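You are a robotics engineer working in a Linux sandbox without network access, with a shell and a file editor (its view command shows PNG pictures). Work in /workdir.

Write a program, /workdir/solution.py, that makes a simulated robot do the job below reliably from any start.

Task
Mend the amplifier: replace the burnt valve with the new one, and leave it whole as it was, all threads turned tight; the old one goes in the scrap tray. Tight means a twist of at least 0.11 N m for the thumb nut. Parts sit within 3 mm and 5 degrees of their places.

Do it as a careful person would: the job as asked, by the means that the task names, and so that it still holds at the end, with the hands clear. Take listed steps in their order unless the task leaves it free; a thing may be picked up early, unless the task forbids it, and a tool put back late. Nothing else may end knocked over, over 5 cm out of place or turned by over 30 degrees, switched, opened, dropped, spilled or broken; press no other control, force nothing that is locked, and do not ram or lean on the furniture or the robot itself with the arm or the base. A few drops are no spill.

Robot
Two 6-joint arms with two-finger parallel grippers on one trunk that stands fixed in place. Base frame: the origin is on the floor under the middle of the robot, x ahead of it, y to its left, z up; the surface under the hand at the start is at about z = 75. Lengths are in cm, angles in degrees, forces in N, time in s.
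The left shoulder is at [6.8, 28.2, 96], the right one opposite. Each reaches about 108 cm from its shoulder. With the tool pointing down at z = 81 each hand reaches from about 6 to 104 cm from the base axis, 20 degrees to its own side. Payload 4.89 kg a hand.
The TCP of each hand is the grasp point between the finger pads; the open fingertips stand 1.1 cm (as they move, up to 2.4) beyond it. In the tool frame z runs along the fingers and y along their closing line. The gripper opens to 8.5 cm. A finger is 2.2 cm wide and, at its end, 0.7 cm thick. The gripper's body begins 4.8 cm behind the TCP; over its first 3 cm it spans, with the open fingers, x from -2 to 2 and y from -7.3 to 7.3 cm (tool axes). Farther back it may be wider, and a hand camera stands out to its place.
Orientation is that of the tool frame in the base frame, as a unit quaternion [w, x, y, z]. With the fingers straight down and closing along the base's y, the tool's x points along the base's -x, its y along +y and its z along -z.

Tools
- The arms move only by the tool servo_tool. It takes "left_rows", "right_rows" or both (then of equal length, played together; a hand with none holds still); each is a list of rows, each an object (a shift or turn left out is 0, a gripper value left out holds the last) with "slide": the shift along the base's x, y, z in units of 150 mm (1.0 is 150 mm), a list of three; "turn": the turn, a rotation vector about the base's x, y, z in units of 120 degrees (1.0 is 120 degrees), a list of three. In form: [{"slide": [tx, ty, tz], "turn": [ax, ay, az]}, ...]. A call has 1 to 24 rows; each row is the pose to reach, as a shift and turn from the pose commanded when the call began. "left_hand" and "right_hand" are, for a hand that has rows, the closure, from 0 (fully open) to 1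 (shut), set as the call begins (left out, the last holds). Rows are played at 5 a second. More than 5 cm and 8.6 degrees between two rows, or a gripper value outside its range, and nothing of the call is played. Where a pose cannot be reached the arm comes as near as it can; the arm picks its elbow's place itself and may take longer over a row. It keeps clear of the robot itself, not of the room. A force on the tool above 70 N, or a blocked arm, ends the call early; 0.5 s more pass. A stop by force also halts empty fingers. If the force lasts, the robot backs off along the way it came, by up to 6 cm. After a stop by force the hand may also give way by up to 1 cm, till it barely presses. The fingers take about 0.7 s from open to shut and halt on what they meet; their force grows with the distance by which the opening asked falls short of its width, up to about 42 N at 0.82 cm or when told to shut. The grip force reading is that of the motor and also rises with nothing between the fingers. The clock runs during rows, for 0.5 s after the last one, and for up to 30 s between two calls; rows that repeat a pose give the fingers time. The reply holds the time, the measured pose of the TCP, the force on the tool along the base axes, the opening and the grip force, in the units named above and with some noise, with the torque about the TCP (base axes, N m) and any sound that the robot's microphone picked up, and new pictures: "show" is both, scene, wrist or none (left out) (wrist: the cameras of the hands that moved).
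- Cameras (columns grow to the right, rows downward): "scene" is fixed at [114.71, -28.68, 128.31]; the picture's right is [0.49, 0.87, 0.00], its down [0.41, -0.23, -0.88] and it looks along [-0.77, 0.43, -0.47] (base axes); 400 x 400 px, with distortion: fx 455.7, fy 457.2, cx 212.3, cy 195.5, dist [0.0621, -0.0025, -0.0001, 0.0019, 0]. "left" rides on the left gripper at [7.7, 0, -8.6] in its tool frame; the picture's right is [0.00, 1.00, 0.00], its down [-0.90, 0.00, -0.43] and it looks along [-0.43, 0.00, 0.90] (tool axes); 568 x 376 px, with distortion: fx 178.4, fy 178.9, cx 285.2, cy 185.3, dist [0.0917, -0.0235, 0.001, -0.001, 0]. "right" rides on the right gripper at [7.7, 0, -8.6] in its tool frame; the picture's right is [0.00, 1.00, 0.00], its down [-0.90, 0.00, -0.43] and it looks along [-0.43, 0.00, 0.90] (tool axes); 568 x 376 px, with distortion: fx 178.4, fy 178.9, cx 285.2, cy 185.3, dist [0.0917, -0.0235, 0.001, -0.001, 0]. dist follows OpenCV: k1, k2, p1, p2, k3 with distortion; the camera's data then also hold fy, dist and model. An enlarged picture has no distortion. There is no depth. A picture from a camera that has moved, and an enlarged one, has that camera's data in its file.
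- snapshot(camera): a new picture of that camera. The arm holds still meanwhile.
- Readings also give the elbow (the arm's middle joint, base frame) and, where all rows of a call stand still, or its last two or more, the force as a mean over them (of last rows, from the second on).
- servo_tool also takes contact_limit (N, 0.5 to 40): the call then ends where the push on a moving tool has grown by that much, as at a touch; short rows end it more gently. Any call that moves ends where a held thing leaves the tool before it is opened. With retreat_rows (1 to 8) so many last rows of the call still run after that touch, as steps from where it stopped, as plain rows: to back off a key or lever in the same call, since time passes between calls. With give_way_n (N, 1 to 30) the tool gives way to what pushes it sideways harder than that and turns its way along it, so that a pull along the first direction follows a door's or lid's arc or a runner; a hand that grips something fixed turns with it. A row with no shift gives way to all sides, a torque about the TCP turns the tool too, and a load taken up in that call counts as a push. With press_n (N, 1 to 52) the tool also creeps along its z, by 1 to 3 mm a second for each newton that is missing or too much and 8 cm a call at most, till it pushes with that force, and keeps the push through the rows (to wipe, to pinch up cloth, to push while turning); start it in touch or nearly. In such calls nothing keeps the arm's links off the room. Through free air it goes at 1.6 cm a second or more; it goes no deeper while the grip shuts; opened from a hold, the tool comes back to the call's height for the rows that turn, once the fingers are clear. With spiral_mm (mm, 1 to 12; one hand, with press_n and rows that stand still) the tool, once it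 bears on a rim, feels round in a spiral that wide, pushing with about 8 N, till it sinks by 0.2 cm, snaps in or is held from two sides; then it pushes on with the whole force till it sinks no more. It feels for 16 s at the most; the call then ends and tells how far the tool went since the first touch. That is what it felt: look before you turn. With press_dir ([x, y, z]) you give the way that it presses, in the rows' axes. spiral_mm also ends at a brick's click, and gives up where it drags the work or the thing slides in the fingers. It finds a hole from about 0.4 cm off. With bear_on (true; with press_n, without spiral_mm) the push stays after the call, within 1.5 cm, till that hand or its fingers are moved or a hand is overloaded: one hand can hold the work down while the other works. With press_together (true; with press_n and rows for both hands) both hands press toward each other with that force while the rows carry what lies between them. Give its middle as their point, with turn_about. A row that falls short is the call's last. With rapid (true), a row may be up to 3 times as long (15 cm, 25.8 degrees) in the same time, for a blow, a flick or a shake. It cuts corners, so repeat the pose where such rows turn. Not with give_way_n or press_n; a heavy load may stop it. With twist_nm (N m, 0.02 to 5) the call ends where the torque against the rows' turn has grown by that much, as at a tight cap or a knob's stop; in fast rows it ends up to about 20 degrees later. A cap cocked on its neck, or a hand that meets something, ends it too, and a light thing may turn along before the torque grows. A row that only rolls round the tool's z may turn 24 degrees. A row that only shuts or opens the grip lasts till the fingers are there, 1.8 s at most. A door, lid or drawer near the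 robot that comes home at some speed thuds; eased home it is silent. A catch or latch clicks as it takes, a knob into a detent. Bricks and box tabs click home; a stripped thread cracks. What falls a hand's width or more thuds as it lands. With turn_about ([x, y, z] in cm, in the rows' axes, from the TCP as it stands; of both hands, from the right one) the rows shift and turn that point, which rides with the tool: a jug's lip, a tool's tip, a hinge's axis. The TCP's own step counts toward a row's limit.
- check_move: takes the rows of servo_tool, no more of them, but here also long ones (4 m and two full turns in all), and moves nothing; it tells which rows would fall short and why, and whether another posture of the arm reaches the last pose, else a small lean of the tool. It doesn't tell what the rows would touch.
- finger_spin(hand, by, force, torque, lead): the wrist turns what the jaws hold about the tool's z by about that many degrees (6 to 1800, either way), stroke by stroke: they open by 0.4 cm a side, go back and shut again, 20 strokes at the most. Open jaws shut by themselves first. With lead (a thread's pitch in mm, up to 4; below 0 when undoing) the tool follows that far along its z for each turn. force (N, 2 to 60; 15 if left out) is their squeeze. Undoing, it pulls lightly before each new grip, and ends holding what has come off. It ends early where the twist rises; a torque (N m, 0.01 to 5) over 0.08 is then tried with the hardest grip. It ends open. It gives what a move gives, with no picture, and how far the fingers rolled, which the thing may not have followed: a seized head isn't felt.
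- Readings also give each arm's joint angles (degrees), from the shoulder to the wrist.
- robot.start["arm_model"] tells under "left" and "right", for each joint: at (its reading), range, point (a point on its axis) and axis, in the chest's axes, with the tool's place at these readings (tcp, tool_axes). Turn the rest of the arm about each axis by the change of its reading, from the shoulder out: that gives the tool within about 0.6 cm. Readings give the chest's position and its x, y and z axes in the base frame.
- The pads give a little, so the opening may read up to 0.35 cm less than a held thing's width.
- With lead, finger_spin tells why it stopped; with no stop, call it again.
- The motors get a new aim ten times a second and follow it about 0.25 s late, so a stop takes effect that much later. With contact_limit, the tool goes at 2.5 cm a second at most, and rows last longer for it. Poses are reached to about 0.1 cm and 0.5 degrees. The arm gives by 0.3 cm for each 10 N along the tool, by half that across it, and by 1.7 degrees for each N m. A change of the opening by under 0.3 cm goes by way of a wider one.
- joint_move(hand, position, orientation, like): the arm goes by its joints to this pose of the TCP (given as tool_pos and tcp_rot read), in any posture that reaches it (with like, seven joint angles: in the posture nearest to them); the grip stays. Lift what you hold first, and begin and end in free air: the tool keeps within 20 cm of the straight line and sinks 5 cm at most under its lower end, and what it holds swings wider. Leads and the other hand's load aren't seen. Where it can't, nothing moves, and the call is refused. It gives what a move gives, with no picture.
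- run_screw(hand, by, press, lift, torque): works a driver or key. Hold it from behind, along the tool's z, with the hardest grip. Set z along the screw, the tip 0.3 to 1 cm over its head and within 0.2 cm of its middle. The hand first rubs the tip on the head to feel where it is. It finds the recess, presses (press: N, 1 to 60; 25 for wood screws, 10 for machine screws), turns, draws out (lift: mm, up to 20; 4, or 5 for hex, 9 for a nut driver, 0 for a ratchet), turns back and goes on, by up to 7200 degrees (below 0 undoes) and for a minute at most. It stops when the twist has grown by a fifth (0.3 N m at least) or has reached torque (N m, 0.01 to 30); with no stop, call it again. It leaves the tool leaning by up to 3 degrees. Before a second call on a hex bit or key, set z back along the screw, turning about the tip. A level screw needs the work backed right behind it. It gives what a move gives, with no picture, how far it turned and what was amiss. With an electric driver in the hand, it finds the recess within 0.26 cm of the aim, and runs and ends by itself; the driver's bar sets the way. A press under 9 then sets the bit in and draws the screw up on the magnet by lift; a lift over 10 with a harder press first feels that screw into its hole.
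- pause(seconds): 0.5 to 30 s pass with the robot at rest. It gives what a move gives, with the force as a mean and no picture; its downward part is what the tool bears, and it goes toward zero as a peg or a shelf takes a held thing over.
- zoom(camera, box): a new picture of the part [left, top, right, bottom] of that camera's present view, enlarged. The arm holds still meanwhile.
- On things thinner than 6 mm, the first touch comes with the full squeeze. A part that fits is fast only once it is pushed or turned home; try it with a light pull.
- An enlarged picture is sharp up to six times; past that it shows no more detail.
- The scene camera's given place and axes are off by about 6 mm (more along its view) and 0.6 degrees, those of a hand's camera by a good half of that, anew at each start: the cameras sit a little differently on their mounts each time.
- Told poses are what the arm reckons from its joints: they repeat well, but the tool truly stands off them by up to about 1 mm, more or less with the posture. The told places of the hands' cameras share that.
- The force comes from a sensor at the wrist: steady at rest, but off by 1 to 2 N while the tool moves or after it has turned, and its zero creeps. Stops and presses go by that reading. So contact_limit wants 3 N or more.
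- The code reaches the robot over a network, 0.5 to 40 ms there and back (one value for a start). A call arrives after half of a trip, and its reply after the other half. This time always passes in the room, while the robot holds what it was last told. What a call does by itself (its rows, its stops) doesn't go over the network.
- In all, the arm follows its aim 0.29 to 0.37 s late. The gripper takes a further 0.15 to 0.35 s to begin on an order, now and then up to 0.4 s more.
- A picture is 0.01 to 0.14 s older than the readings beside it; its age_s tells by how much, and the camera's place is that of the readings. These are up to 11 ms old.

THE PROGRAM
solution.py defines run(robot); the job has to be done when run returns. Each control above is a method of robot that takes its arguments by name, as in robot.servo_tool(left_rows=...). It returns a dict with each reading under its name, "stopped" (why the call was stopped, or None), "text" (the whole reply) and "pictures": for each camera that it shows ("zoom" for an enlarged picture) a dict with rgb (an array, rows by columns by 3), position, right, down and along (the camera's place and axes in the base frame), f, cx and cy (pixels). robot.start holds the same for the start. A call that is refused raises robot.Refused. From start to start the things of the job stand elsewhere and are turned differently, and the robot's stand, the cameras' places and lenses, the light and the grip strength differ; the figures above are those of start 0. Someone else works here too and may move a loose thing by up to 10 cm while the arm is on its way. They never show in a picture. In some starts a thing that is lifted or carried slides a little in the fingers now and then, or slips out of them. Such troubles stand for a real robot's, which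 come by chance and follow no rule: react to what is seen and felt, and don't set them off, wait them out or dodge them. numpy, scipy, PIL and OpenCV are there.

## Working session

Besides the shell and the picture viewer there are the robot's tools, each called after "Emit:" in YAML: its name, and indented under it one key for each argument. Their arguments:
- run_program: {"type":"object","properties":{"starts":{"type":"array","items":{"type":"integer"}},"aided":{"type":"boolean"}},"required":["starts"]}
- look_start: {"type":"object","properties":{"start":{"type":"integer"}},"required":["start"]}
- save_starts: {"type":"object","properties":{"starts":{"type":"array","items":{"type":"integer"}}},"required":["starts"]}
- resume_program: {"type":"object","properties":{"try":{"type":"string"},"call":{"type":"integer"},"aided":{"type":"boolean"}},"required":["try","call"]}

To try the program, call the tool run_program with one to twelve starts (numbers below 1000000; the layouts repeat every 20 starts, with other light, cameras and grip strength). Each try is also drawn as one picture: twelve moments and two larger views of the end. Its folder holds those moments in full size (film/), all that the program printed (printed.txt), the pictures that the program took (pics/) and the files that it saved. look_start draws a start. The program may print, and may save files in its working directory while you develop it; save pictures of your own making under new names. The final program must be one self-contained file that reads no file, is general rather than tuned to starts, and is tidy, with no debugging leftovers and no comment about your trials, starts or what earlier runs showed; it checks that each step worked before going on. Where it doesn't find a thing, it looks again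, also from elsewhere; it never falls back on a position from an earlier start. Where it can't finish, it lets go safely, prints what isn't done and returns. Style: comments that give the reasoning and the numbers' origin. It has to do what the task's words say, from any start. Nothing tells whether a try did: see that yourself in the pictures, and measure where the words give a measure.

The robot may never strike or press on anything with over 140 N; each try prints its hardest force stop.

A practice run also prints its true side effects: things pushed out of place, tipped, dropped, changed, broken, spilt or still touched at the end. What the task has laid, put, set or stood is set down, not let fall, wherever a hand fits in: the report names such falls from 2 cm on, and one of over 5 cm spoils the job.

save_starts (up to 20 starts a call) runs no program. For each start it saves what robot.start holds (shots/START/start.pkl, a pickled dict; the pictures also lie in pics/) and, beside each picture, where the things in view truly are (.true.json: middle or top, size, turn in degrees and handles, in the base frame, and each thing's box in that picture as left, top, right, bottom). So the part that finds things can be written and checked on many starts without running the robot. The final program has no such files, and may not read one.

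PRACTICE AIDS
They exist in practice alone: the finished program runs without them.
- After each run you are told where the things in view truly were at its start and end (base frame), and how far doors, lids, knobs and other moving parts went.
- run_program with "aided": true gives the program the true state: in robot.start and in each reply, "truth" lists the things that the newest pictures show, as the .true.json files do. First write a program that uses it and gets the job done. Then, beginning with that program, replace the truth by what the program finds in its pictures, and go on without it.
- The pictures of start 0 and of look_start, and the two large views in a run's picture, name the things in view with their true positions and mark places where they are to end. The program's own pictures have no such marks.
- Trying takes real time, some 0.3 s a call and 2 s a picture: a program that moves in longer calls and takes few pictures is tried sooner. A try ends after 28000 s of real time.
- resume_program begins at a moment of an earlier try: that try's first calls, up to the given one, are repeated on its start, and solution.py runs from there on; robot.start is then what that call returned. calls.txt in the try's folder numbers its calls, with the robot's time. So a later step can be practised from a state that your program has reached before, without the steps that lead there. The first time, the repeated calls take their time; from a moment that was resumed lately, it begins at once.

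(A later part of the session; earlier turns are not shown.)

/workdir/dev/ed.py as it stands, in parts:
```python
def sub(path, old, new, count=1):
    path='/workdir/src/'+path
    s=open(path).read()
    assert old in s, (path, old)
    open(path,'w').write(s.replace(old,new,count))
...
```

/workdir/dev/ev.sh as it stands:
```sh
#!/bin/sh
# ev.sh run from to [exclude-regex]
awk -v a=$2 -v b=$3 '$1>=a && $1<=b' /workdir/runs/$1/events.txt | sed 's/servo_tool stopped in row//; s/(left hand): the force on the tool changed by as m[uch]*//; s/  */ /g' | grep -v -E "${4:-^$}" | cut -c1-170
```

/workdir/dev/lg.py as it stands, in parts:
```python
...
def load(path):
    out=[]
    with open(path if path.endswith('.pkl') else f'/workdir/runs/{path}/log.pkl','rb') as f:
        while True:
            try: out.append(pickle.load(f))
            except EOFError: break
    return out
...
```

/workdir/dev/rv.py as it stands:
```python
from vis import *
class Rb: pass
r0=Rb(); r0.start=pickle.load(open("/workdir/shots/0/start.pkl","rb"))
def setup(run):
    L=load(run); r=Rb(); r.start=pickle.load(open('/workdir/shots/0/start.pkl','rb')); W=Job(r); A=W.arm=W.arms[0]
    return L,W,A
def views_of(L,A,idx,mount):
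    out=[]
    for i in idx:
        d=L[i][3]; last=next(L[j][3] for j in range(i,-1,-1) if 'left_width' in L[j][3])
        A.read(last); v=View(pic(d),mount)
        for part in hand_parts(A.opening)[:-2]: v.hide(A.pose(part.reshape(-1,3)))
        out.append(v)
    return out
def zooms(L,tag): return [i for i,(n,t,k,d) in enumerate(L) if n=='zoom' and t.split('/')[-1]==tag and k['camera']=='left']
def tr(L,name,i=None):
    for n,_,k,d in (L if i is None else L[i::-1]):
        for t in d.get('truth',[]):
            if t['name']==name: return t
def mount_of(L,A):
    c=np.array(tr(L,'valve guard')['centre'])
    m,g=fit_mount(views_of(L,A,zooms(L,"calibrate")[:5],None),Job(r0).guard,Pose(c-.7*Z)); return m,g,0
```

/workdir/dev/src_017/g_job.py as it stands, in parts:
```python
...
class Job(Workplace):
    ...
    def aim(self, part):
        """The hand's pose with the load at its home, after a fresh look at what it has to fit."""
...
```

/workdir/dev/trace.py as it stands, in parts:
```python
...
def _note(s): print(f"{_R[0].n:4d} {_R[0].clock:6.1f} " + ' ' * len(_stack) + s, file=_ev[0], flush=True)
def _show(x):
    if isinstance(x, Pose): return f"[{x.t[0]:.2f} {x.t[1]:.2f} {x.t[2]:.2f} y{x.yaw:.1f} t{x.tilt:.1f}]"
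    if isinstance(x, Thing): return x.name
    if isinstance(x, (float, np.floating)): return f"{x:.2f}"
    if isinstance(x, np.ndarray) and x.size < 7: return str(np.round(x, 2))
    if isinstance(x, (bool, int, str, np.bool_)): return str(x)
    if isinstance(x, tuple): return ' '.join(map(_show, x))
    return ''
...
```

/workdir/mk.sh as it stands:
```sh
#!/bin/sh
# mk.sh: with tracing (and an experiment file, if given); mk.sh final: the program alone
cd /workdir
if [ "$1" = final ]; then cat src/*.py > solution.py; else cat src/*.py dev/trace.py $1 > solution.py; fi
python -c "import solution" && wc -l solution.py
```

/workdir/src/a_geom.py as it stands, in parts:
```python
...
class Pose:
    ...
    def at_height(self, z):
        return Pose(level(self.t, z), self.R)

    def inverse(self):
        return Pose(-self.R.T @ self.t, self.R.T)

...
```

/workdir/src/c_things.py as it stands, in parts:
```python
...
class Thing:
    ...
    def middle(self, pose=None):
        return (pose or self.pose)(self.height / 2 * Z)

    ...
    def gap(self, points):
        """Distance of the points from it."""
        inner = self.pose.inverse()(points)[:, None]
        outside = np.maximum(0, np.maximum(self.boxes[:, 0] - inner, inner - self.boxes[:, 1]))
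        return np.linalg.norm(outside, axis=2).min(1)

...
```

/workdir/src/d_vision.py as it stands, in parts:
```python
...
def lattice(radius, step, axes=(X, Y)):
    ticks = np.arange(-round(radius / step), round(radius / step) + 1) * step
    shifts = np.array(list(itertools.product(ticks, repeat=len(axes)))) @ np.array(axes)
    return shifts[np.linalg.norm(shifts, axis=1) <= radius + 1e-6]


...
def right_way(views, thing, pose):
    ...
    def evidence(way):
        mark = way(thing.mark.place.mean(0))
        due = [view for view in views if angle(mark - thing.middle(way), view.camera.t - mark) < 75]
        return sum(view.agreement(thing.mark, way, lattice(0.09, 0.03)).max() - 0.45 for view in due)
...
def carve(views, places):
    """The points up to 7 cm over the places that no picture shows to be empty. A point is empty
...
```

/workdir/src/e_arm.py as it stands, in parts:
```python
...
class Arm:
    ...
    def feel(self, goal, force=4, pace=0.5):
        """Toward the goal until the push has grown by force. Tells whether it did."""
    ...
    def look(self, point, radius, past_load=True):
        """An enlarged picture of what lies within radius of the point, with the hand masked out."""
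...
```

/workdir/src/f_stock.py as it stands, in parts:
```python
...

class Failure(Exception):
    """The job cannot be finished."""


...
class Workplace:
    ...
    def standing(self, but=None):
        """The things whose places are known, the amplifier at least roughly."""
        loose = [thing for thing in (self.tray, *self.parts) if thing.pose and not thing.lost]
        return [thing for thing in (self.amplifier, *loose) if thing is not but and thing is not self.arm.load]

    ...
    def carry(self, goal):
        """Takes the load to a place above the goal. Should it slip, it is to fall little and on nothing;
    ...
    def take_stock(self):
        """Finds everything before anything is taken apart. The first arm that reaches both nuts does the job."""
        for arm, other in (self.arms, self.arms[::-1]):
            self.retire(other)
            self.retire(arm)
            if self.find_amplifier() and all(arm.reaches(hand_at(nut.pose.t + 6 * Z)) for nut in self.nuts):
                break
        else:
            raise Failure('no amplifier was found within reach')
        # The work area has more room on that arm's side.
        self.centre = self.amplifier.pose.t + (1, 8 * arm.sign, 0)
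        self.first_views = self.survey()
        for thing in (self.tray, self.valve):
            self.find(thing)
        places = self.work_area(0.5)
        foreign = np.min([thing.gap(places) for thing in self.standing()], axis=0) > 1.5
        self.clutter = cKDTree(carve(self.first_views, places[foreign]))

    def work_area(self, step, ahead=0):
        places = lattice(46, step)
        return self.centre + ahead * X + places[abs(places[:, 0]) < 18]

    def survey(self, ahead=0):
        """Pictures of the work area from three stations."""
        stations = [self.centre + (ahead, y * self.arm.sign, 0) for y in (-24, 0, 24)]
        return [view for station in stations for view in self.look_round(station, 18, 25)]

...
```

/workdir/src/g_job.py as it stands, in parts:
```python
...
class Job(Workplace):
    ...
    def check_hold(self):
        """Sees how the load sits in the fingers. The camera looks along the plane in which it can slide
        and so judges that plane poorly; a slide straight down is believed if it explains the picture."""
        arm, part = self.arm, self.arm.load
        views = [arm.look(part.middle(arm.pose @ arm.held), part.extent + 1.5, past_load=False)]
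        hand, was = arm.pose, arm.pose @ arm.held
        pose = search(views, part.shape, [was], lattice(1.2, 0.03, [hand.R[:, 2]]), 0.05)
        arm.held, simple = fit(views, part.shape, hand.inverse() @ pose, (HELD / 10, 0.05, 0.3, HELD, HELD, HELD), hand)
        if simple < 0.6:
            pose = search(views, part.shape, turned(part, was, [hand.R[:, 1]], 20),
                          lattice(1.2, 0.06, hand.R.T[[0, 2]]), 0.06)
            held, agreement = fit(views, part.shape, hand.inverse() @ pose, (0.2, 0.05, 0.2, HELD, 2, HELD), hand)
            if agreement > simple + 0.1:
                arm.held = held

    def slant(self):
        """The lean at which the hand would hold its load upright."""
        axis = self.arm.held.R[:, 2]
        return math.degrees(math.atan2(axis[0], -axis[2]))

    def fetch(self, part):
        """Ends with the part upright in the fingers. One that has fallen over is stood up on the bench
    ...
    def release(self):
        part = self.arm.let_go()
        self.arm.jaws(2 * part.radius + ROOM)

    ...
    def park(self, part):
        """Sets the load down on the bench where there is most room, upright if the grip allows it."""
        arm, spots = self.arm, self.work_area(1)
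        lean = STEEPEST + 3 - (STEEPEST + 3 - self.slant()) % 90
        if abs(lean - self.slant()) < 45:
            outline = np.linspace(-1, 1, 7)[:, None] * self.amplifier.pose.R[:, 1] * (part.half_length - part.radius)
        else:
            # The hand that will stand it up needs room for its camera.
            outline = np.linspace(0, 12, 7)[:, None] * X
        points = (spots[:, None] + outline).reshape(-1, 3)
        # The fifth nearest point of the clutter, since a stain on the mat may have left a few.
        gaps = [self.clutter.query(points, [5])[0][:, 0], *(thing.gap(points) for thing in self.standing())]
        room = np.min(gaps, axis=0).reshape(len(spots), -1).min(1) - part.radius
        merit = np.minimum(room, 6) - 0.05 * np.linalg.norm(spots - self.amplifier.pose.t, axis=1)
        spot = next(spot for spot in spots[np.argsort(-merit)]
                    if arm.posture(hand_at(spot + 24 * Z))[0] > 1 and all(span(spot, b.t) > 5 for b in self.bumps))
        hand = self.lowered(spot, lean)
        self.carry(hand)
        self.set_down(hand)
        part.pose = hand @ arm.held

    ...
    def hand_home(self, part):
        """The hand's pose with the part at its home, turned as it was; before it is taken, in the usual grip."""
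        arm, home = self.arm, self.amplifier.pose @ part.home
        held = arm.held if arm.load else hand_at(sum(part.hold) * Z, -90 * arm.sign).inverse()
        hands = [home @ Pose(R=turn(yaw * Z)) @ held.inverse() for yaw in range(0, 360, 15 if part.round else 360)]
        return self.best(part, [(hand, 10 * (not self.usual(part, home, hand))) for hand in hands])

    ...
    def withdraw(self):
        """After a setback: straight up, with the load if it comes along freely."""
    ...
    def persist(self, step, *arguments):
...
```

```bash
cd /workdir; grep -n -E "DROP" runs/024_start106/events.txt; sh dev/ev.sh 024_start106 100 460 'best|y180.0 t180|sight|line_up|glance [a-z ]*$|= \[-?0\.|withdraw|seat can|take can|check_hold $|set_down \[|fit ' | cut -c1-130 | head -120; cat dev/t20.py
```

```text
87: 129  615.4   DROP guard from [75.89 17.83 90.50 y-0.0 t0.0]
197: 254  818.6   DROP new valve from [84.72 34.48 80.76 y3.1 t0.0]
270: 329  943.5   DROP can from [69.43 37.89 78.12 y0.1 t0.2]
 103 508.0 ! finger_spin [] pos [76.0, 9.46, 91.25] F [-3.3, 0.7, 3.7] T -0.16 w 3.4
 105 574.7 ! finger_spin it has come off its thread and is still held [] pos [76.02, 9.46, 91.62] F [-3.0, 1.1, 3.0] T -0.13 w 2.2
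 107 576.0 = held [-0.17 -0.05 2.63 y-40.7 t179.0] slant -0.6 ERR right nut [-0.12 0.01 0.04] tilt 0.2/1
 107 576.0 park right nut
 107 576.0 = [75.13 42.74 77.78 y-45.0 t179.4]
 107 576.0 carry [75.13 42.74 77.78 y-45.0 t179.4]
 115 593.9 ! 15 [] pos [75.18, 42.72, 77.67] F [0.0, 0.2, 0.3] T -0.01 w 2.17
 117 597.7 STEP 3
 117 597.7 take guard
 117 597.7 = [76.01 17.91 89.04 y90.0 t180.0]
 121 606.2 = [75.97 17.87 86.64 y-0.0 t0.0] ERR guard [-0.03 -0.13 0.19] tilt 0.0/0
 124 609.5 = [75.97 17.82 86.64 y-0.0 t0.0] ERR guard [-0.03 -0.18 0.19] tilt 0.0/0
 128 614.0 = held [0.03 -0.07 2.47 y90.2 t179.8] slant 0.2 ERR guard [-0.01 -0.19 0.11] tilt 0.3/1
 128 614.0 park guard
 128 614.0 = [81.08 58.88 77.61 y90.1 t179.8]
 128 614.0 carry [81.08 58.88 77.61 y90.1 t179.8]
 129 615.4 DROP guard from [75.89 17.83 90.50 y-0.0 t0.0]
 131 618.0 carry RAISED the guard slipped out of the fingers
 131 618.0 park RAISED the guard slipped out of the fingers
 133 620.6 take guard
 133 620.6 find guard
 141 631.2 scan 2.8s [76.01 17.91 86.64 y-0.0 t0.0] [75.89 14.33 86.94 y-0.0 t0.0] [75.89 22.83 86.94 y-0.0 t0.0]
 141 631.2 inspect guard [76.01 17.91 86.64 y-0.0 t0.0]
 149 643.5 = True [75.98 17.91 86.68 y0.2 t0.0] ERR guard [-0.02 -0.09 0.23] tilt 0.0/0
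 149 643.5 = [75.98 17.91 89.08 y90.2 t180.0]
 152 649.9 = [75.96 17.90 86.68 y0.2 t0.0] ERR guard [-0.04 -0.1 0.23] tilt 0.0/0
 155 653.2 = [75.94 17.86 86.68 y0.2 t0.0] ERR guard [-0.06 -0.14 0.23] tilt 0.0/0
 159 657.7 = held [0.04 -0.06 2.51 y89.9 t179.9] slant -0.1 ERR guard [-0.01 -0.17 0.11] tilt 0.2/0
 159 657.7 park guard
 159 657.7 = [81.07 58.87 77.65 y89.9 t179.9]
 159 657.7 carry [81.07 58.87 77.65 y89.9 t179.9]
 168 675.8 ! 9 [] pos [81.09, 58.85, 78.1] F [0.3, -0.7, 0.7] T -0.04 w 4.41
 170 679.6 STEP 4
 170 679.6 = [76.01 17.91 86.34 y90.0 t180.0]
 173 686.5 = [76.01 17.85 79.34 y-0.0 t0.0] ERR can [ 0.01 -0.15 0.15] tilt 0.0/0
 176 690.2 = [76.01 17.79 79.34 y-0.0 t0.0] ERR can [ 0.01 -0.21 0.15] tilt 0.0/0
 179 693.8 ! servo_tool ['heard: pop'] pos [76.01, 17.77, 87.88] F [0.6, 0.1, -0.2] T -0.05 w 3.04
 180 693.8 = held [0.02 -0.02 7.08 y89.9 t179.8] slant -0.0 ERR can [-0.02 -0.28 0.03] tilt 0.2/0
 180 693.8 park can
 180 693.8 = [71.05 50.89 82.22 y90.0 t180.0]
 180 693.8 carry [71.05 50.89 82.22 y90.0 t180.0]
 189 712.0 ! 15 [] pos [71.07, 50.84, 82.1] F [0.5, 0.2, 0.0] T 0.0 w 3.04
 191 715.6 STEP 5
 191 715.6 discard burnt valve
 191 715.6 inspect scrap tray [74.94 -0.51 75.12 y-45.3 t0.0]
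 199 729.0 = True [74.91 -0.50 75.11 y-45.3 t0.0] ERR scrap tray [ 0.01 -0.1 0.11] tilt 0.0/0
 199 729.0 take burnt valve
 199 729.0 = [76.01 17.91 84.79 y90.0 t180.0]
 203 739.9 = [76.01 17.84 79.44 y-0.0 t0.0] ERR burnt valve [ 0.01 -0.16 0.09] tilt 0.0/0
 206 743.6 = [76.01 17.83 79.44 y-0.0 t0.0] ERR burnt valve [ 0.01 -0.17 0.09] tilt 0.0/0
 209 748.0 ! servo_tool ['heard: pop'] pos [75.99, 17.83, 86.3] F [0.0, 0.5, -0.5] T -0.02 w 2.07
 210 748.0 = held [0.00 -0.02 5.42 y89.7 t179.7] slant -0.0 ERR burnt valve [ 0.01 -0.22 0.04] tilt 0.3/0
 210 748.0 = [73.31 -2.16 79.33 y45.0 t123.0]
 210 748.0 carry [73.31 -2.16 79.33 y45.0 t123.0]
 218 761.1 = [74.86 -0.59 75.11 y-45.4 t0.0] ERR scrap tray [-0.04 -0.19 0.11] tilt 0.0/0
 221 768.7 ! 18 [] pos [73.22, -2.28, 78.86] F [0.3, 0.8, 1.4] T -0.07 w 2.07
 223 772.3 find burnt valve
 231 783.7 scan 0.6s [76.00 1.96 76.55 y-132.0 t90.0] [74.80 5.56 76.55 y-132.0 t90.0] [76.89 0.17 76.55 y-24.0 t90.0]
 231 783.7 inspect burnt valve [76.00 1.96 76.55 y-132.0 t90.0]
 239 793.8 = True [76.26 1.68 76.35 y143.1 t88.0] ERR burnt valve [ 0. -0.18 0.05] tilt 88.0/90
 239 793.8 STEP 6
 239 793.8 seat new valve 0.50 
 239 793.8 = [76.01 17.91 84.79 y90.0 t180.0]
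 241 797.8 = [ 0.01 -0.05 0. ]
 243 800.3 = [ 0. -0.04 0. ]
 243 800.3 take new valve
 243 800.3 = [84.86 34.63 80.48 y93.1 t180.0]
 246 809.0 = [84.85 34.57 75.13 y3.1 t0.0] ERR new valve [ 0.05 -0.13 0.18] tilt 0.0/0
 249 812.7 = [84.84 34.53 75.13 y3.1 t0.0] ERR new valve [ 0.04 -0.17 0.18] tilt 0.0/0
 253 817.2 = held [-0.05 -0.03 5.45 y90.2 t179.6] slant -0.2 ERR new valve [ 0.02 -0.23 0.07] tilt 0.2/0
 253 817.2 = [76.08 17.93 84.88 y90.1 t179.6]
 253 817.2 carry [76.08 17.93 84.88 y90.1 t179.6]
 254 818.6 DROP new valve from [84.72 34.48 80.76 y3.1 t0.0]
 256 821.4 carry RAISED the new valve slipped out of the fingers
 256 821.4 seat RAISED the new valve slipped out of the fingers
 258 824.5 seat new valve 0.50 
 258 824.5 = [76.02 17.87 84.79 y89.9 t180.0]
 262 830.0 take new valve
 262 830.0 find new valve
 271 843.8 scan 0.7s [84.74 34.49 75.14 y0.0 t0.0] [89.82 37.44 76.18 y-96.0 t90.0] [87.74 32.09 75.14 y0.0 t0.0]
 271 843.8 inspect new valve [84.74 34.49 75.14 y0.0 t0.0]
 279 853.9 = True [84.78 34.59 75.15 y4.3 t0.0] ERR new valve [-0.02 -0.11 0.2 ] tilt 0.0/0
 279 853.9 = [84.78 34.59 80.50 y-175.7 t180.0]
 283 863.4 = [84.87 34.60 75.15 y4.3 t0.0] ERR new valve [ 0.07 -0.1 0.2 ] tilt 0.0/0
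 286 867.0 = [84.85 34.60 75.15 y4.3 t0.0] ERR new valve [ 0.05 -0.1 0.2 ] tilt 0.0/0
 290 871.4 = held [0.03 -0.03 5.32 y-179.9 t179.7] slant -0.2 ERR new valve [ 0.04 -0.13 0.25] tilt 0.1/0
 290 871.4 = [76.08 17.87 84.75 y90.1 t179.7]
 290 871.4 carry [76.08 17.87 84.75 y90.1 t179.7]
 297 882.5 = held [0.03 -0.02 5.30 y-179.9 t179.7] slant -0.2 ERR new valve [ 0.05 -0.1 0.21] tilt 0.4/0
 301 889.6 ! 6 [] pos [76.02, 17.89, 85.39] F [0.1, -0.3, 0.4] T -0.03 w 2.03
 302 901.2 ! 2 (left hand): it sank and bears again, or is held from ['heard: snap'] pos [75.87, 17.91, 84.73] F [0.2, 0.3, 1.9] T
 303 902.5 confirm new valve
 304 904.4 inspect new valve [76.02 17.88 79.44 y-0.0 t0.0]
 312 915.0 = True [75.95 17.90 79.58 y0.4 t0.0] ERR new valve [ 0.05 -0.1 0.23] tilt 0.0/1
 312 915.0 STEP 7
 312 915.0 = [76.02 17.88 86.34 y90.0 t180.0]
 315 921.0 = [ 0. -0. 0.]
 317 923.6 = [ 0.01 -0.04 0. ]
 317 923.6 = [71.00 50.91 82.14 y90.1 t179.8]
 320 932.7 = [71.09 50.96 75.14 y0.1 t0.2] ERR can [ 0.08 -0.14 0.15] tilt 0.2/0
 323 936.4 = [71.07 50.94 75.14 y0.1 t0.2] ERR can [ 0.06 -0.16 0.15] tilt 0.2/0
 327 940.0 = held [-0.02 -0.07 6.99 y90.2 t179.7] slant -0.1 ERR can [-0.03 -0.1 0.15] tilt 0.3/0
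 327 940.0 = [76.07 17.89 86.32 y90.2 t179.7]
 327 940.0 carry [76.07 17.89 86.32 y90.2 t179.7]
 329 943.5 DROP can from [69.43 37.89 78.12 y0.1 t0.2]
 331 946.1 carry RAISED the can slipped out of the fingers
 331 946.1 seat RAISED the can slipped out of the fingers
 333 949.3 = [76.03 17.86 86.34 y90.0 t180.0]
 337 954.7 find can
 346 968.4 scan 0.8s [69.52 37.91 75.14 y0.0 t0.0] [70.01 33.97 76.58 y108.0 t90.0] [71.37 38.30 76.58 y48.0 t90.0]
 346 968.4 inspect can [69.52 37.91 75.14 y0.0 t0.0]
 354 978.7 = True [69.55 37.97 75.13 y1.1 t0.0] ERR can [ 0.05 -0.03 0.14] tilt 0.0/0
 354 978.7 = [69.55 37.97 82.13 y91.1 t180.0]
 357 985.3 = [69.57 37.93 75.13 y1.1 t0.0] ERR can [ 0.07 -0.07 0.14] tilt 0.0/0
 360 989.0 = [69.56 37.89 75.13 y1.1 t0.0] ERR can [ 0.06 -0.11 0.14] tilt 0.0/0
 364 992.6 = held [-0.03 -0.05 7.02 y89.8 t179.9] slant 0.1 ERR can [ 0.01 -0.15 0.15] tilt 0.2/0
 364 992.6 = [76.08 17.89 86.35 y89.9 t179.9]
 364 992.6 carry [76.08 17.89 86.35 y89.9 t179.9]
 369 1000.8 = held [-0.03 -0.05 7.00 y89.8 t179.9] slant 0.1 ERR can [-0. -0.17 0.12] tilt 0.5/1
 376 1012.7 ! 8 [] pos [76.14, 17.88, 87.09] F [0.2, 0.4, 0.6] T -0.01 w 3.0
from rv import *
def crop(v,c,r=5,size=280):
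    u=v.project(np.array(c,float)); h=r*v.scale(np.array(c,float)); k=size/(2*h)
    M=np.array([[k,0,size/2-k*u[0]],[0,k,size/2-k*u[1]]]); return cv2.warpAffine(v.rgb,M,(size,size),flags=cv2.INTER_CUBIC)
if __name__=='__main__':
  ims=[]
  for run,name,a,b in (('021_start3','new valve',266,274),('021_start4','new valve',293,309),('021_start6','new valve',288,305),('021_start8','new valve',297,305),('021_start3','new valve',342,350),('021_start9','burnt valve',215,232)):
    L,W,A=setup(run); m,g,_=mount_of(L,A)
    idx=[i for i in range(a,b+1) if L[i][0]=='zoom' and L[i][2]['camera']=='left'][-3:]
    t=tr(L,name,idx[-1]); print(run,t['centre'],t['yaw'],t['tilt'])
    ims+=[(crop(v,t['centre']),f'{run[-2:]} {i} {v.scale(np.array(t["centre"])):.0f}') for v,i in zip(views_of(L,A,idx,m),idx)]
  grid(ims,6,1)
```

```bash
cd /workdir; PYTHONPATH=dev:$PYTHONPATH python - <<'EOF'
from ed import *
sub('d_vision.py','view.camera.t - mark) < 75]','view.camera.t - mark) < 55]')
sub('g_job.py','''        arm, part = self.arm, self.arm.load
        views = [arm.look(part.middle(arm.pose @ arm.held)''','''        arm, part = self.arm, self.arm.load
        if abs(self.slant()) > 20:
            return     # the camera may look along it; besides, such a load is only set down by feel
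        views = [arm.look(part.middle(arm.pose @ arm.held)''')
sub('f_stock.py','''        places = self.work_area(0.5)
        foreign = np.min([thing.gap(places) for thing in self.standing()], axis=0) > 1.5
        self.clutter = cKDTree(carve(self.first_views, places[foreign]))

    def work_area(self, step, ahead=0):
        places = lattice(46, step)
        return self.centre + ahead * X + places[abs(places[:, 0]) < 18]
''','''        places = self.work_area(0.5)
        foreign = np.min([thing.gap(places) for thing in self.standing()], axis=0) > 1.5
        self.clutter = cKDTree(carve(self.first_views, places[foreign]))

    def work_area(self, step, ahead=0):
        places = self.centre + lattice(AREA[1], step)
        return places[self.inside(places) > 0] + ahead * X

    def inside(self, points):
        """How far the points lie inside the work area."""
        return np.min(AREA - abs(points - self.centre)[:, :2], axis=1)
''')
sub('f_stock.py','''class Failure(Exception):''','''AREA = np.array([18, 50])    # half depth and half width of what the survey's pictures cover


class Failure(Exception):''')
sub('g_job.py','''        gaps = [self.clutter.query(points, [5])[0][:, 0], *(thing.gap(points) for thing in self.standing())]
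        room = np.min(gaps, axis=0).reshape(len(spots), -1).min(1) - part.radius
''','''        gaps = [self.clutter.query(points, [5])[0][:, 0], self.inside(points)]
        gaps += [thing.gap(points) for thing in self.standing()]
        room = np.min(gaps, axis=0).reshape(len(spots), -1).min(1) - part.radius
''')
EOF
cd dev; python t33.py 022_start21 022_start26 022_start37 022_start24 | grep -v -E "left nut|right nut" | head -40
```

```text
022_start21
  guard        0.4s calls 5 len 46 mean h 6.9 wrist -72->-110 [-110 -72] spare 20.2 at [-3. 41.  2.]
  can          0.2s calls 6 len 60 mean h 4.2 wrist -72->-106 [-109 -69] spare 20.1 at [ 7. 39.  7.]
  burnt valve  0.2s calls 6 len 39 mean h 5.4 wrist -72->-154 [-154 -69] spare 21.0 at [  2. -20.   4.]
  new valve    0.2s calls 5 len 33 mean h 3.6 wrist -89->-72 [-89 -70] spare 22.1 at [-0.  0. 10.]
  can          0.2s calls 5 len 52 mean h 4.5 wrist -106->-72 [-106 -69] spare 20.1 at [ 0.  0. 11.]
  guard        0.4s calls 4 len 45 mean h 6.3 wrist -110->-72 [-110 -72] spare 20.2 at [ 0.  0. 14.]
022_start26
  guard        0.4s calls 6 len 60 mean h 4.6 wrist -81->-113 [-116 -80] spare 14.4 at [ 6. 42.  2.]
  can          0.3s calls 5 len 44 mean h 4.6 wrist -81->-111 [-111 -80] spare 15.4 at [-4. 35.  7.]
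  burnt valve  0.2s calls 6 len 29 mean h 5.6 wrist -81->-103 [-104 -80] spare 13.8 at [ -3. -20.   4.]
  new valve    0.2s calls 6 len 23 mean h 8.7 wrist -0->-81 [-82 4] spare 10.5 at [ 0. -0. 10.]
  can          0.2s calls 5 len 41 mean h 4.0 wrist -111->-81 [-110 -81] spare 15.4 at [-0. -0. 11.]
  guard        0.4s calls 5 len 59 mean h 4.7 wrist -113->-81 [-116 -80] spare 15.5 at [ 0. -0. 14.]
022_start37
  guard        0.4s calls 6 len 55 mean h 5.5 wrist -70->-110 [-113 -70] spare 24.4 at [ 6. 42.  2.]
  can          0.2s calls 5 len 44 mean h 4.7 wrist -70->-106 [-106 -67] spare 24.2 at [-4. 35.  7.]
  burnt valve  0.2s calls 7 len 34 mean h 6.4 wrist -70->-152 [-152 -67] spare 24.1 at [  2. -20.   4.]
  new valve    0.2s calls 3 len 13 mean h 4.8 wrist -57->-70 [-70 -59] spare 26.3 at [ 0.  0. 10.]
  can          0.2s calls 5 len 41 mean h 4.1 wrist -106->-70 [-105 -68] spare 24.2 at [ 0. -0. 11.]
  guard        0.4s calls 6 len 59 mean h 4.8 wrist -110->-70 [-113 -67] spare 24.4 at [-0. -0. 14.]
022_start24
  guard        0.4s calls 6 len 55 mean h 6.1 wrist -74->-114 [-118 -74] spare 26.7 at [ 6. 42.  2.]
  can          0.3s calls 7 len 50 mean h 3.8 wrist -74->-119 [-119 -73] spare 26.6 at [-4. 42.  7.]
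  burnt valve  0.2s calls 6 len 33 mean h 5.4 wrist -74->-154 [-154 -72] spare 28.8 at [ -2. -17.   4.]
  new valve    0.2s calls 5 len 37 mean h 3.5 wrist -96->-74 [-96 -73] spare 28.8 at [ 0. -0. 10.]
  can          0.3s calls 5 len 51 mean h 4.4 wrist -119->-74 [-119 -72] spare 26.6 at [-0.  0. 11.]
  guard        0.4s calls 5 len 55 mean h 5.7 wrist -114->-74 [-118 -74] spare 26.7 at [ 0. -0. 14.]
```

View /workdir/view/m.png

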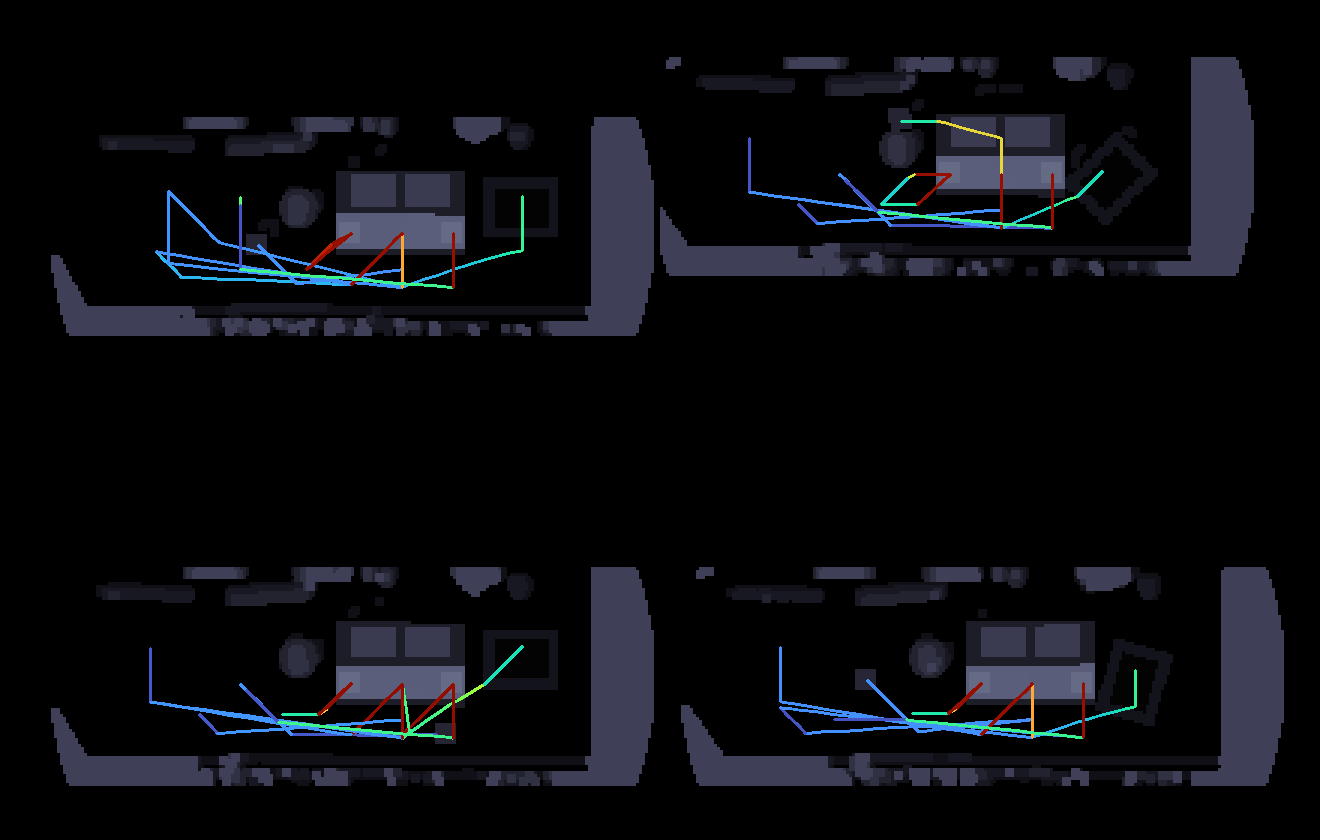

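```bash
cd /workdir; cat > dev/x7.py <<'EOF'


# drops each part several times on purpose, to practise the recoveries
def experiment(robot):
    import os, zlib, traceback
    number = int(os.getcwd().split('start')[-1])
    rng = np.random.default_rng(number)
    state = {'left': None}
    play = Arm.play
    def new_play(self, rows, opening=None, **o):
        if self.load and state['left'] is not None and not o:
            rows = np.array(rows); far = np.linalg.norm(rows[:, :3], axis=1)
            if far[-1] > state['left']:
                k = int(np.argmax(far > state['left'])); state['left'] = None
                play(self, rows[:k + 1], 0)
                _note(f'DROP {self.load.name} from {_show(self.pose @ self.held)} uv {np.round(job.amplifier.pose.inverse()((self.pose @ self.held).t), 1)}')
                w = 2 * self.load.radius
                rest = rows[k:k + 3] - rows[k]
                play(self, rest[1:] if len(rest) > 1 and rest[-1][2] > -0.1 else [np.zeros(6)], w + 1)
                return play(self, [np.zeros(6)], w - 0.8)
            state['left'] -= far[-1]
        return play(self, rows, opening, **o)
    Arm.play = new_play
    job = Job(robot)
    def over(part):
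        job.fetch(part); hand = job.hand_home(part); job.carry(hand)
    def gym(part, times):
        for k in range(times):
            try:
                job.persist(over, part)
                state['left'] = rng.uniform(0, rng.choice([12, 25, 50]))
                job.persist(job.clear_away, part)
                _note(f'GYM {part.name} ' + ('ok' if state['left'] is None else 'no drop') + f' setbacks {job.setbacks}')
                state['left'] = None
            except Failure as e:
                _note(f'GYM {part.name} FAILED {e}'); state['left'] = None
                job.withdraw()
                if job.arm.load: job.arm.feel(job.arm.aim.at_height(75)); job.release()
                part.lost = True
                return
    kind = number % 4
    job.persist(job.take_stock)
    for nut in job.nuts:
        job.persist(job.clear_away, nut)
        if kind == 0: gym(nut, 6)
    if kind == 0: return
    job.persist(job.clear_away, job.guard)
    if kind == 1:
        gym(job.guard, 8)
        return
    job.persist(job.clear_away, job.can)
    if kind == 2: gym(job.can, 6)
    job.persist(job.discard, job.burnt)
    gym(job.valve, 3 if kind == 2 else 8)
EOF
./mk.sh dev/x7.py
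```

```text
1540 solution.py
```

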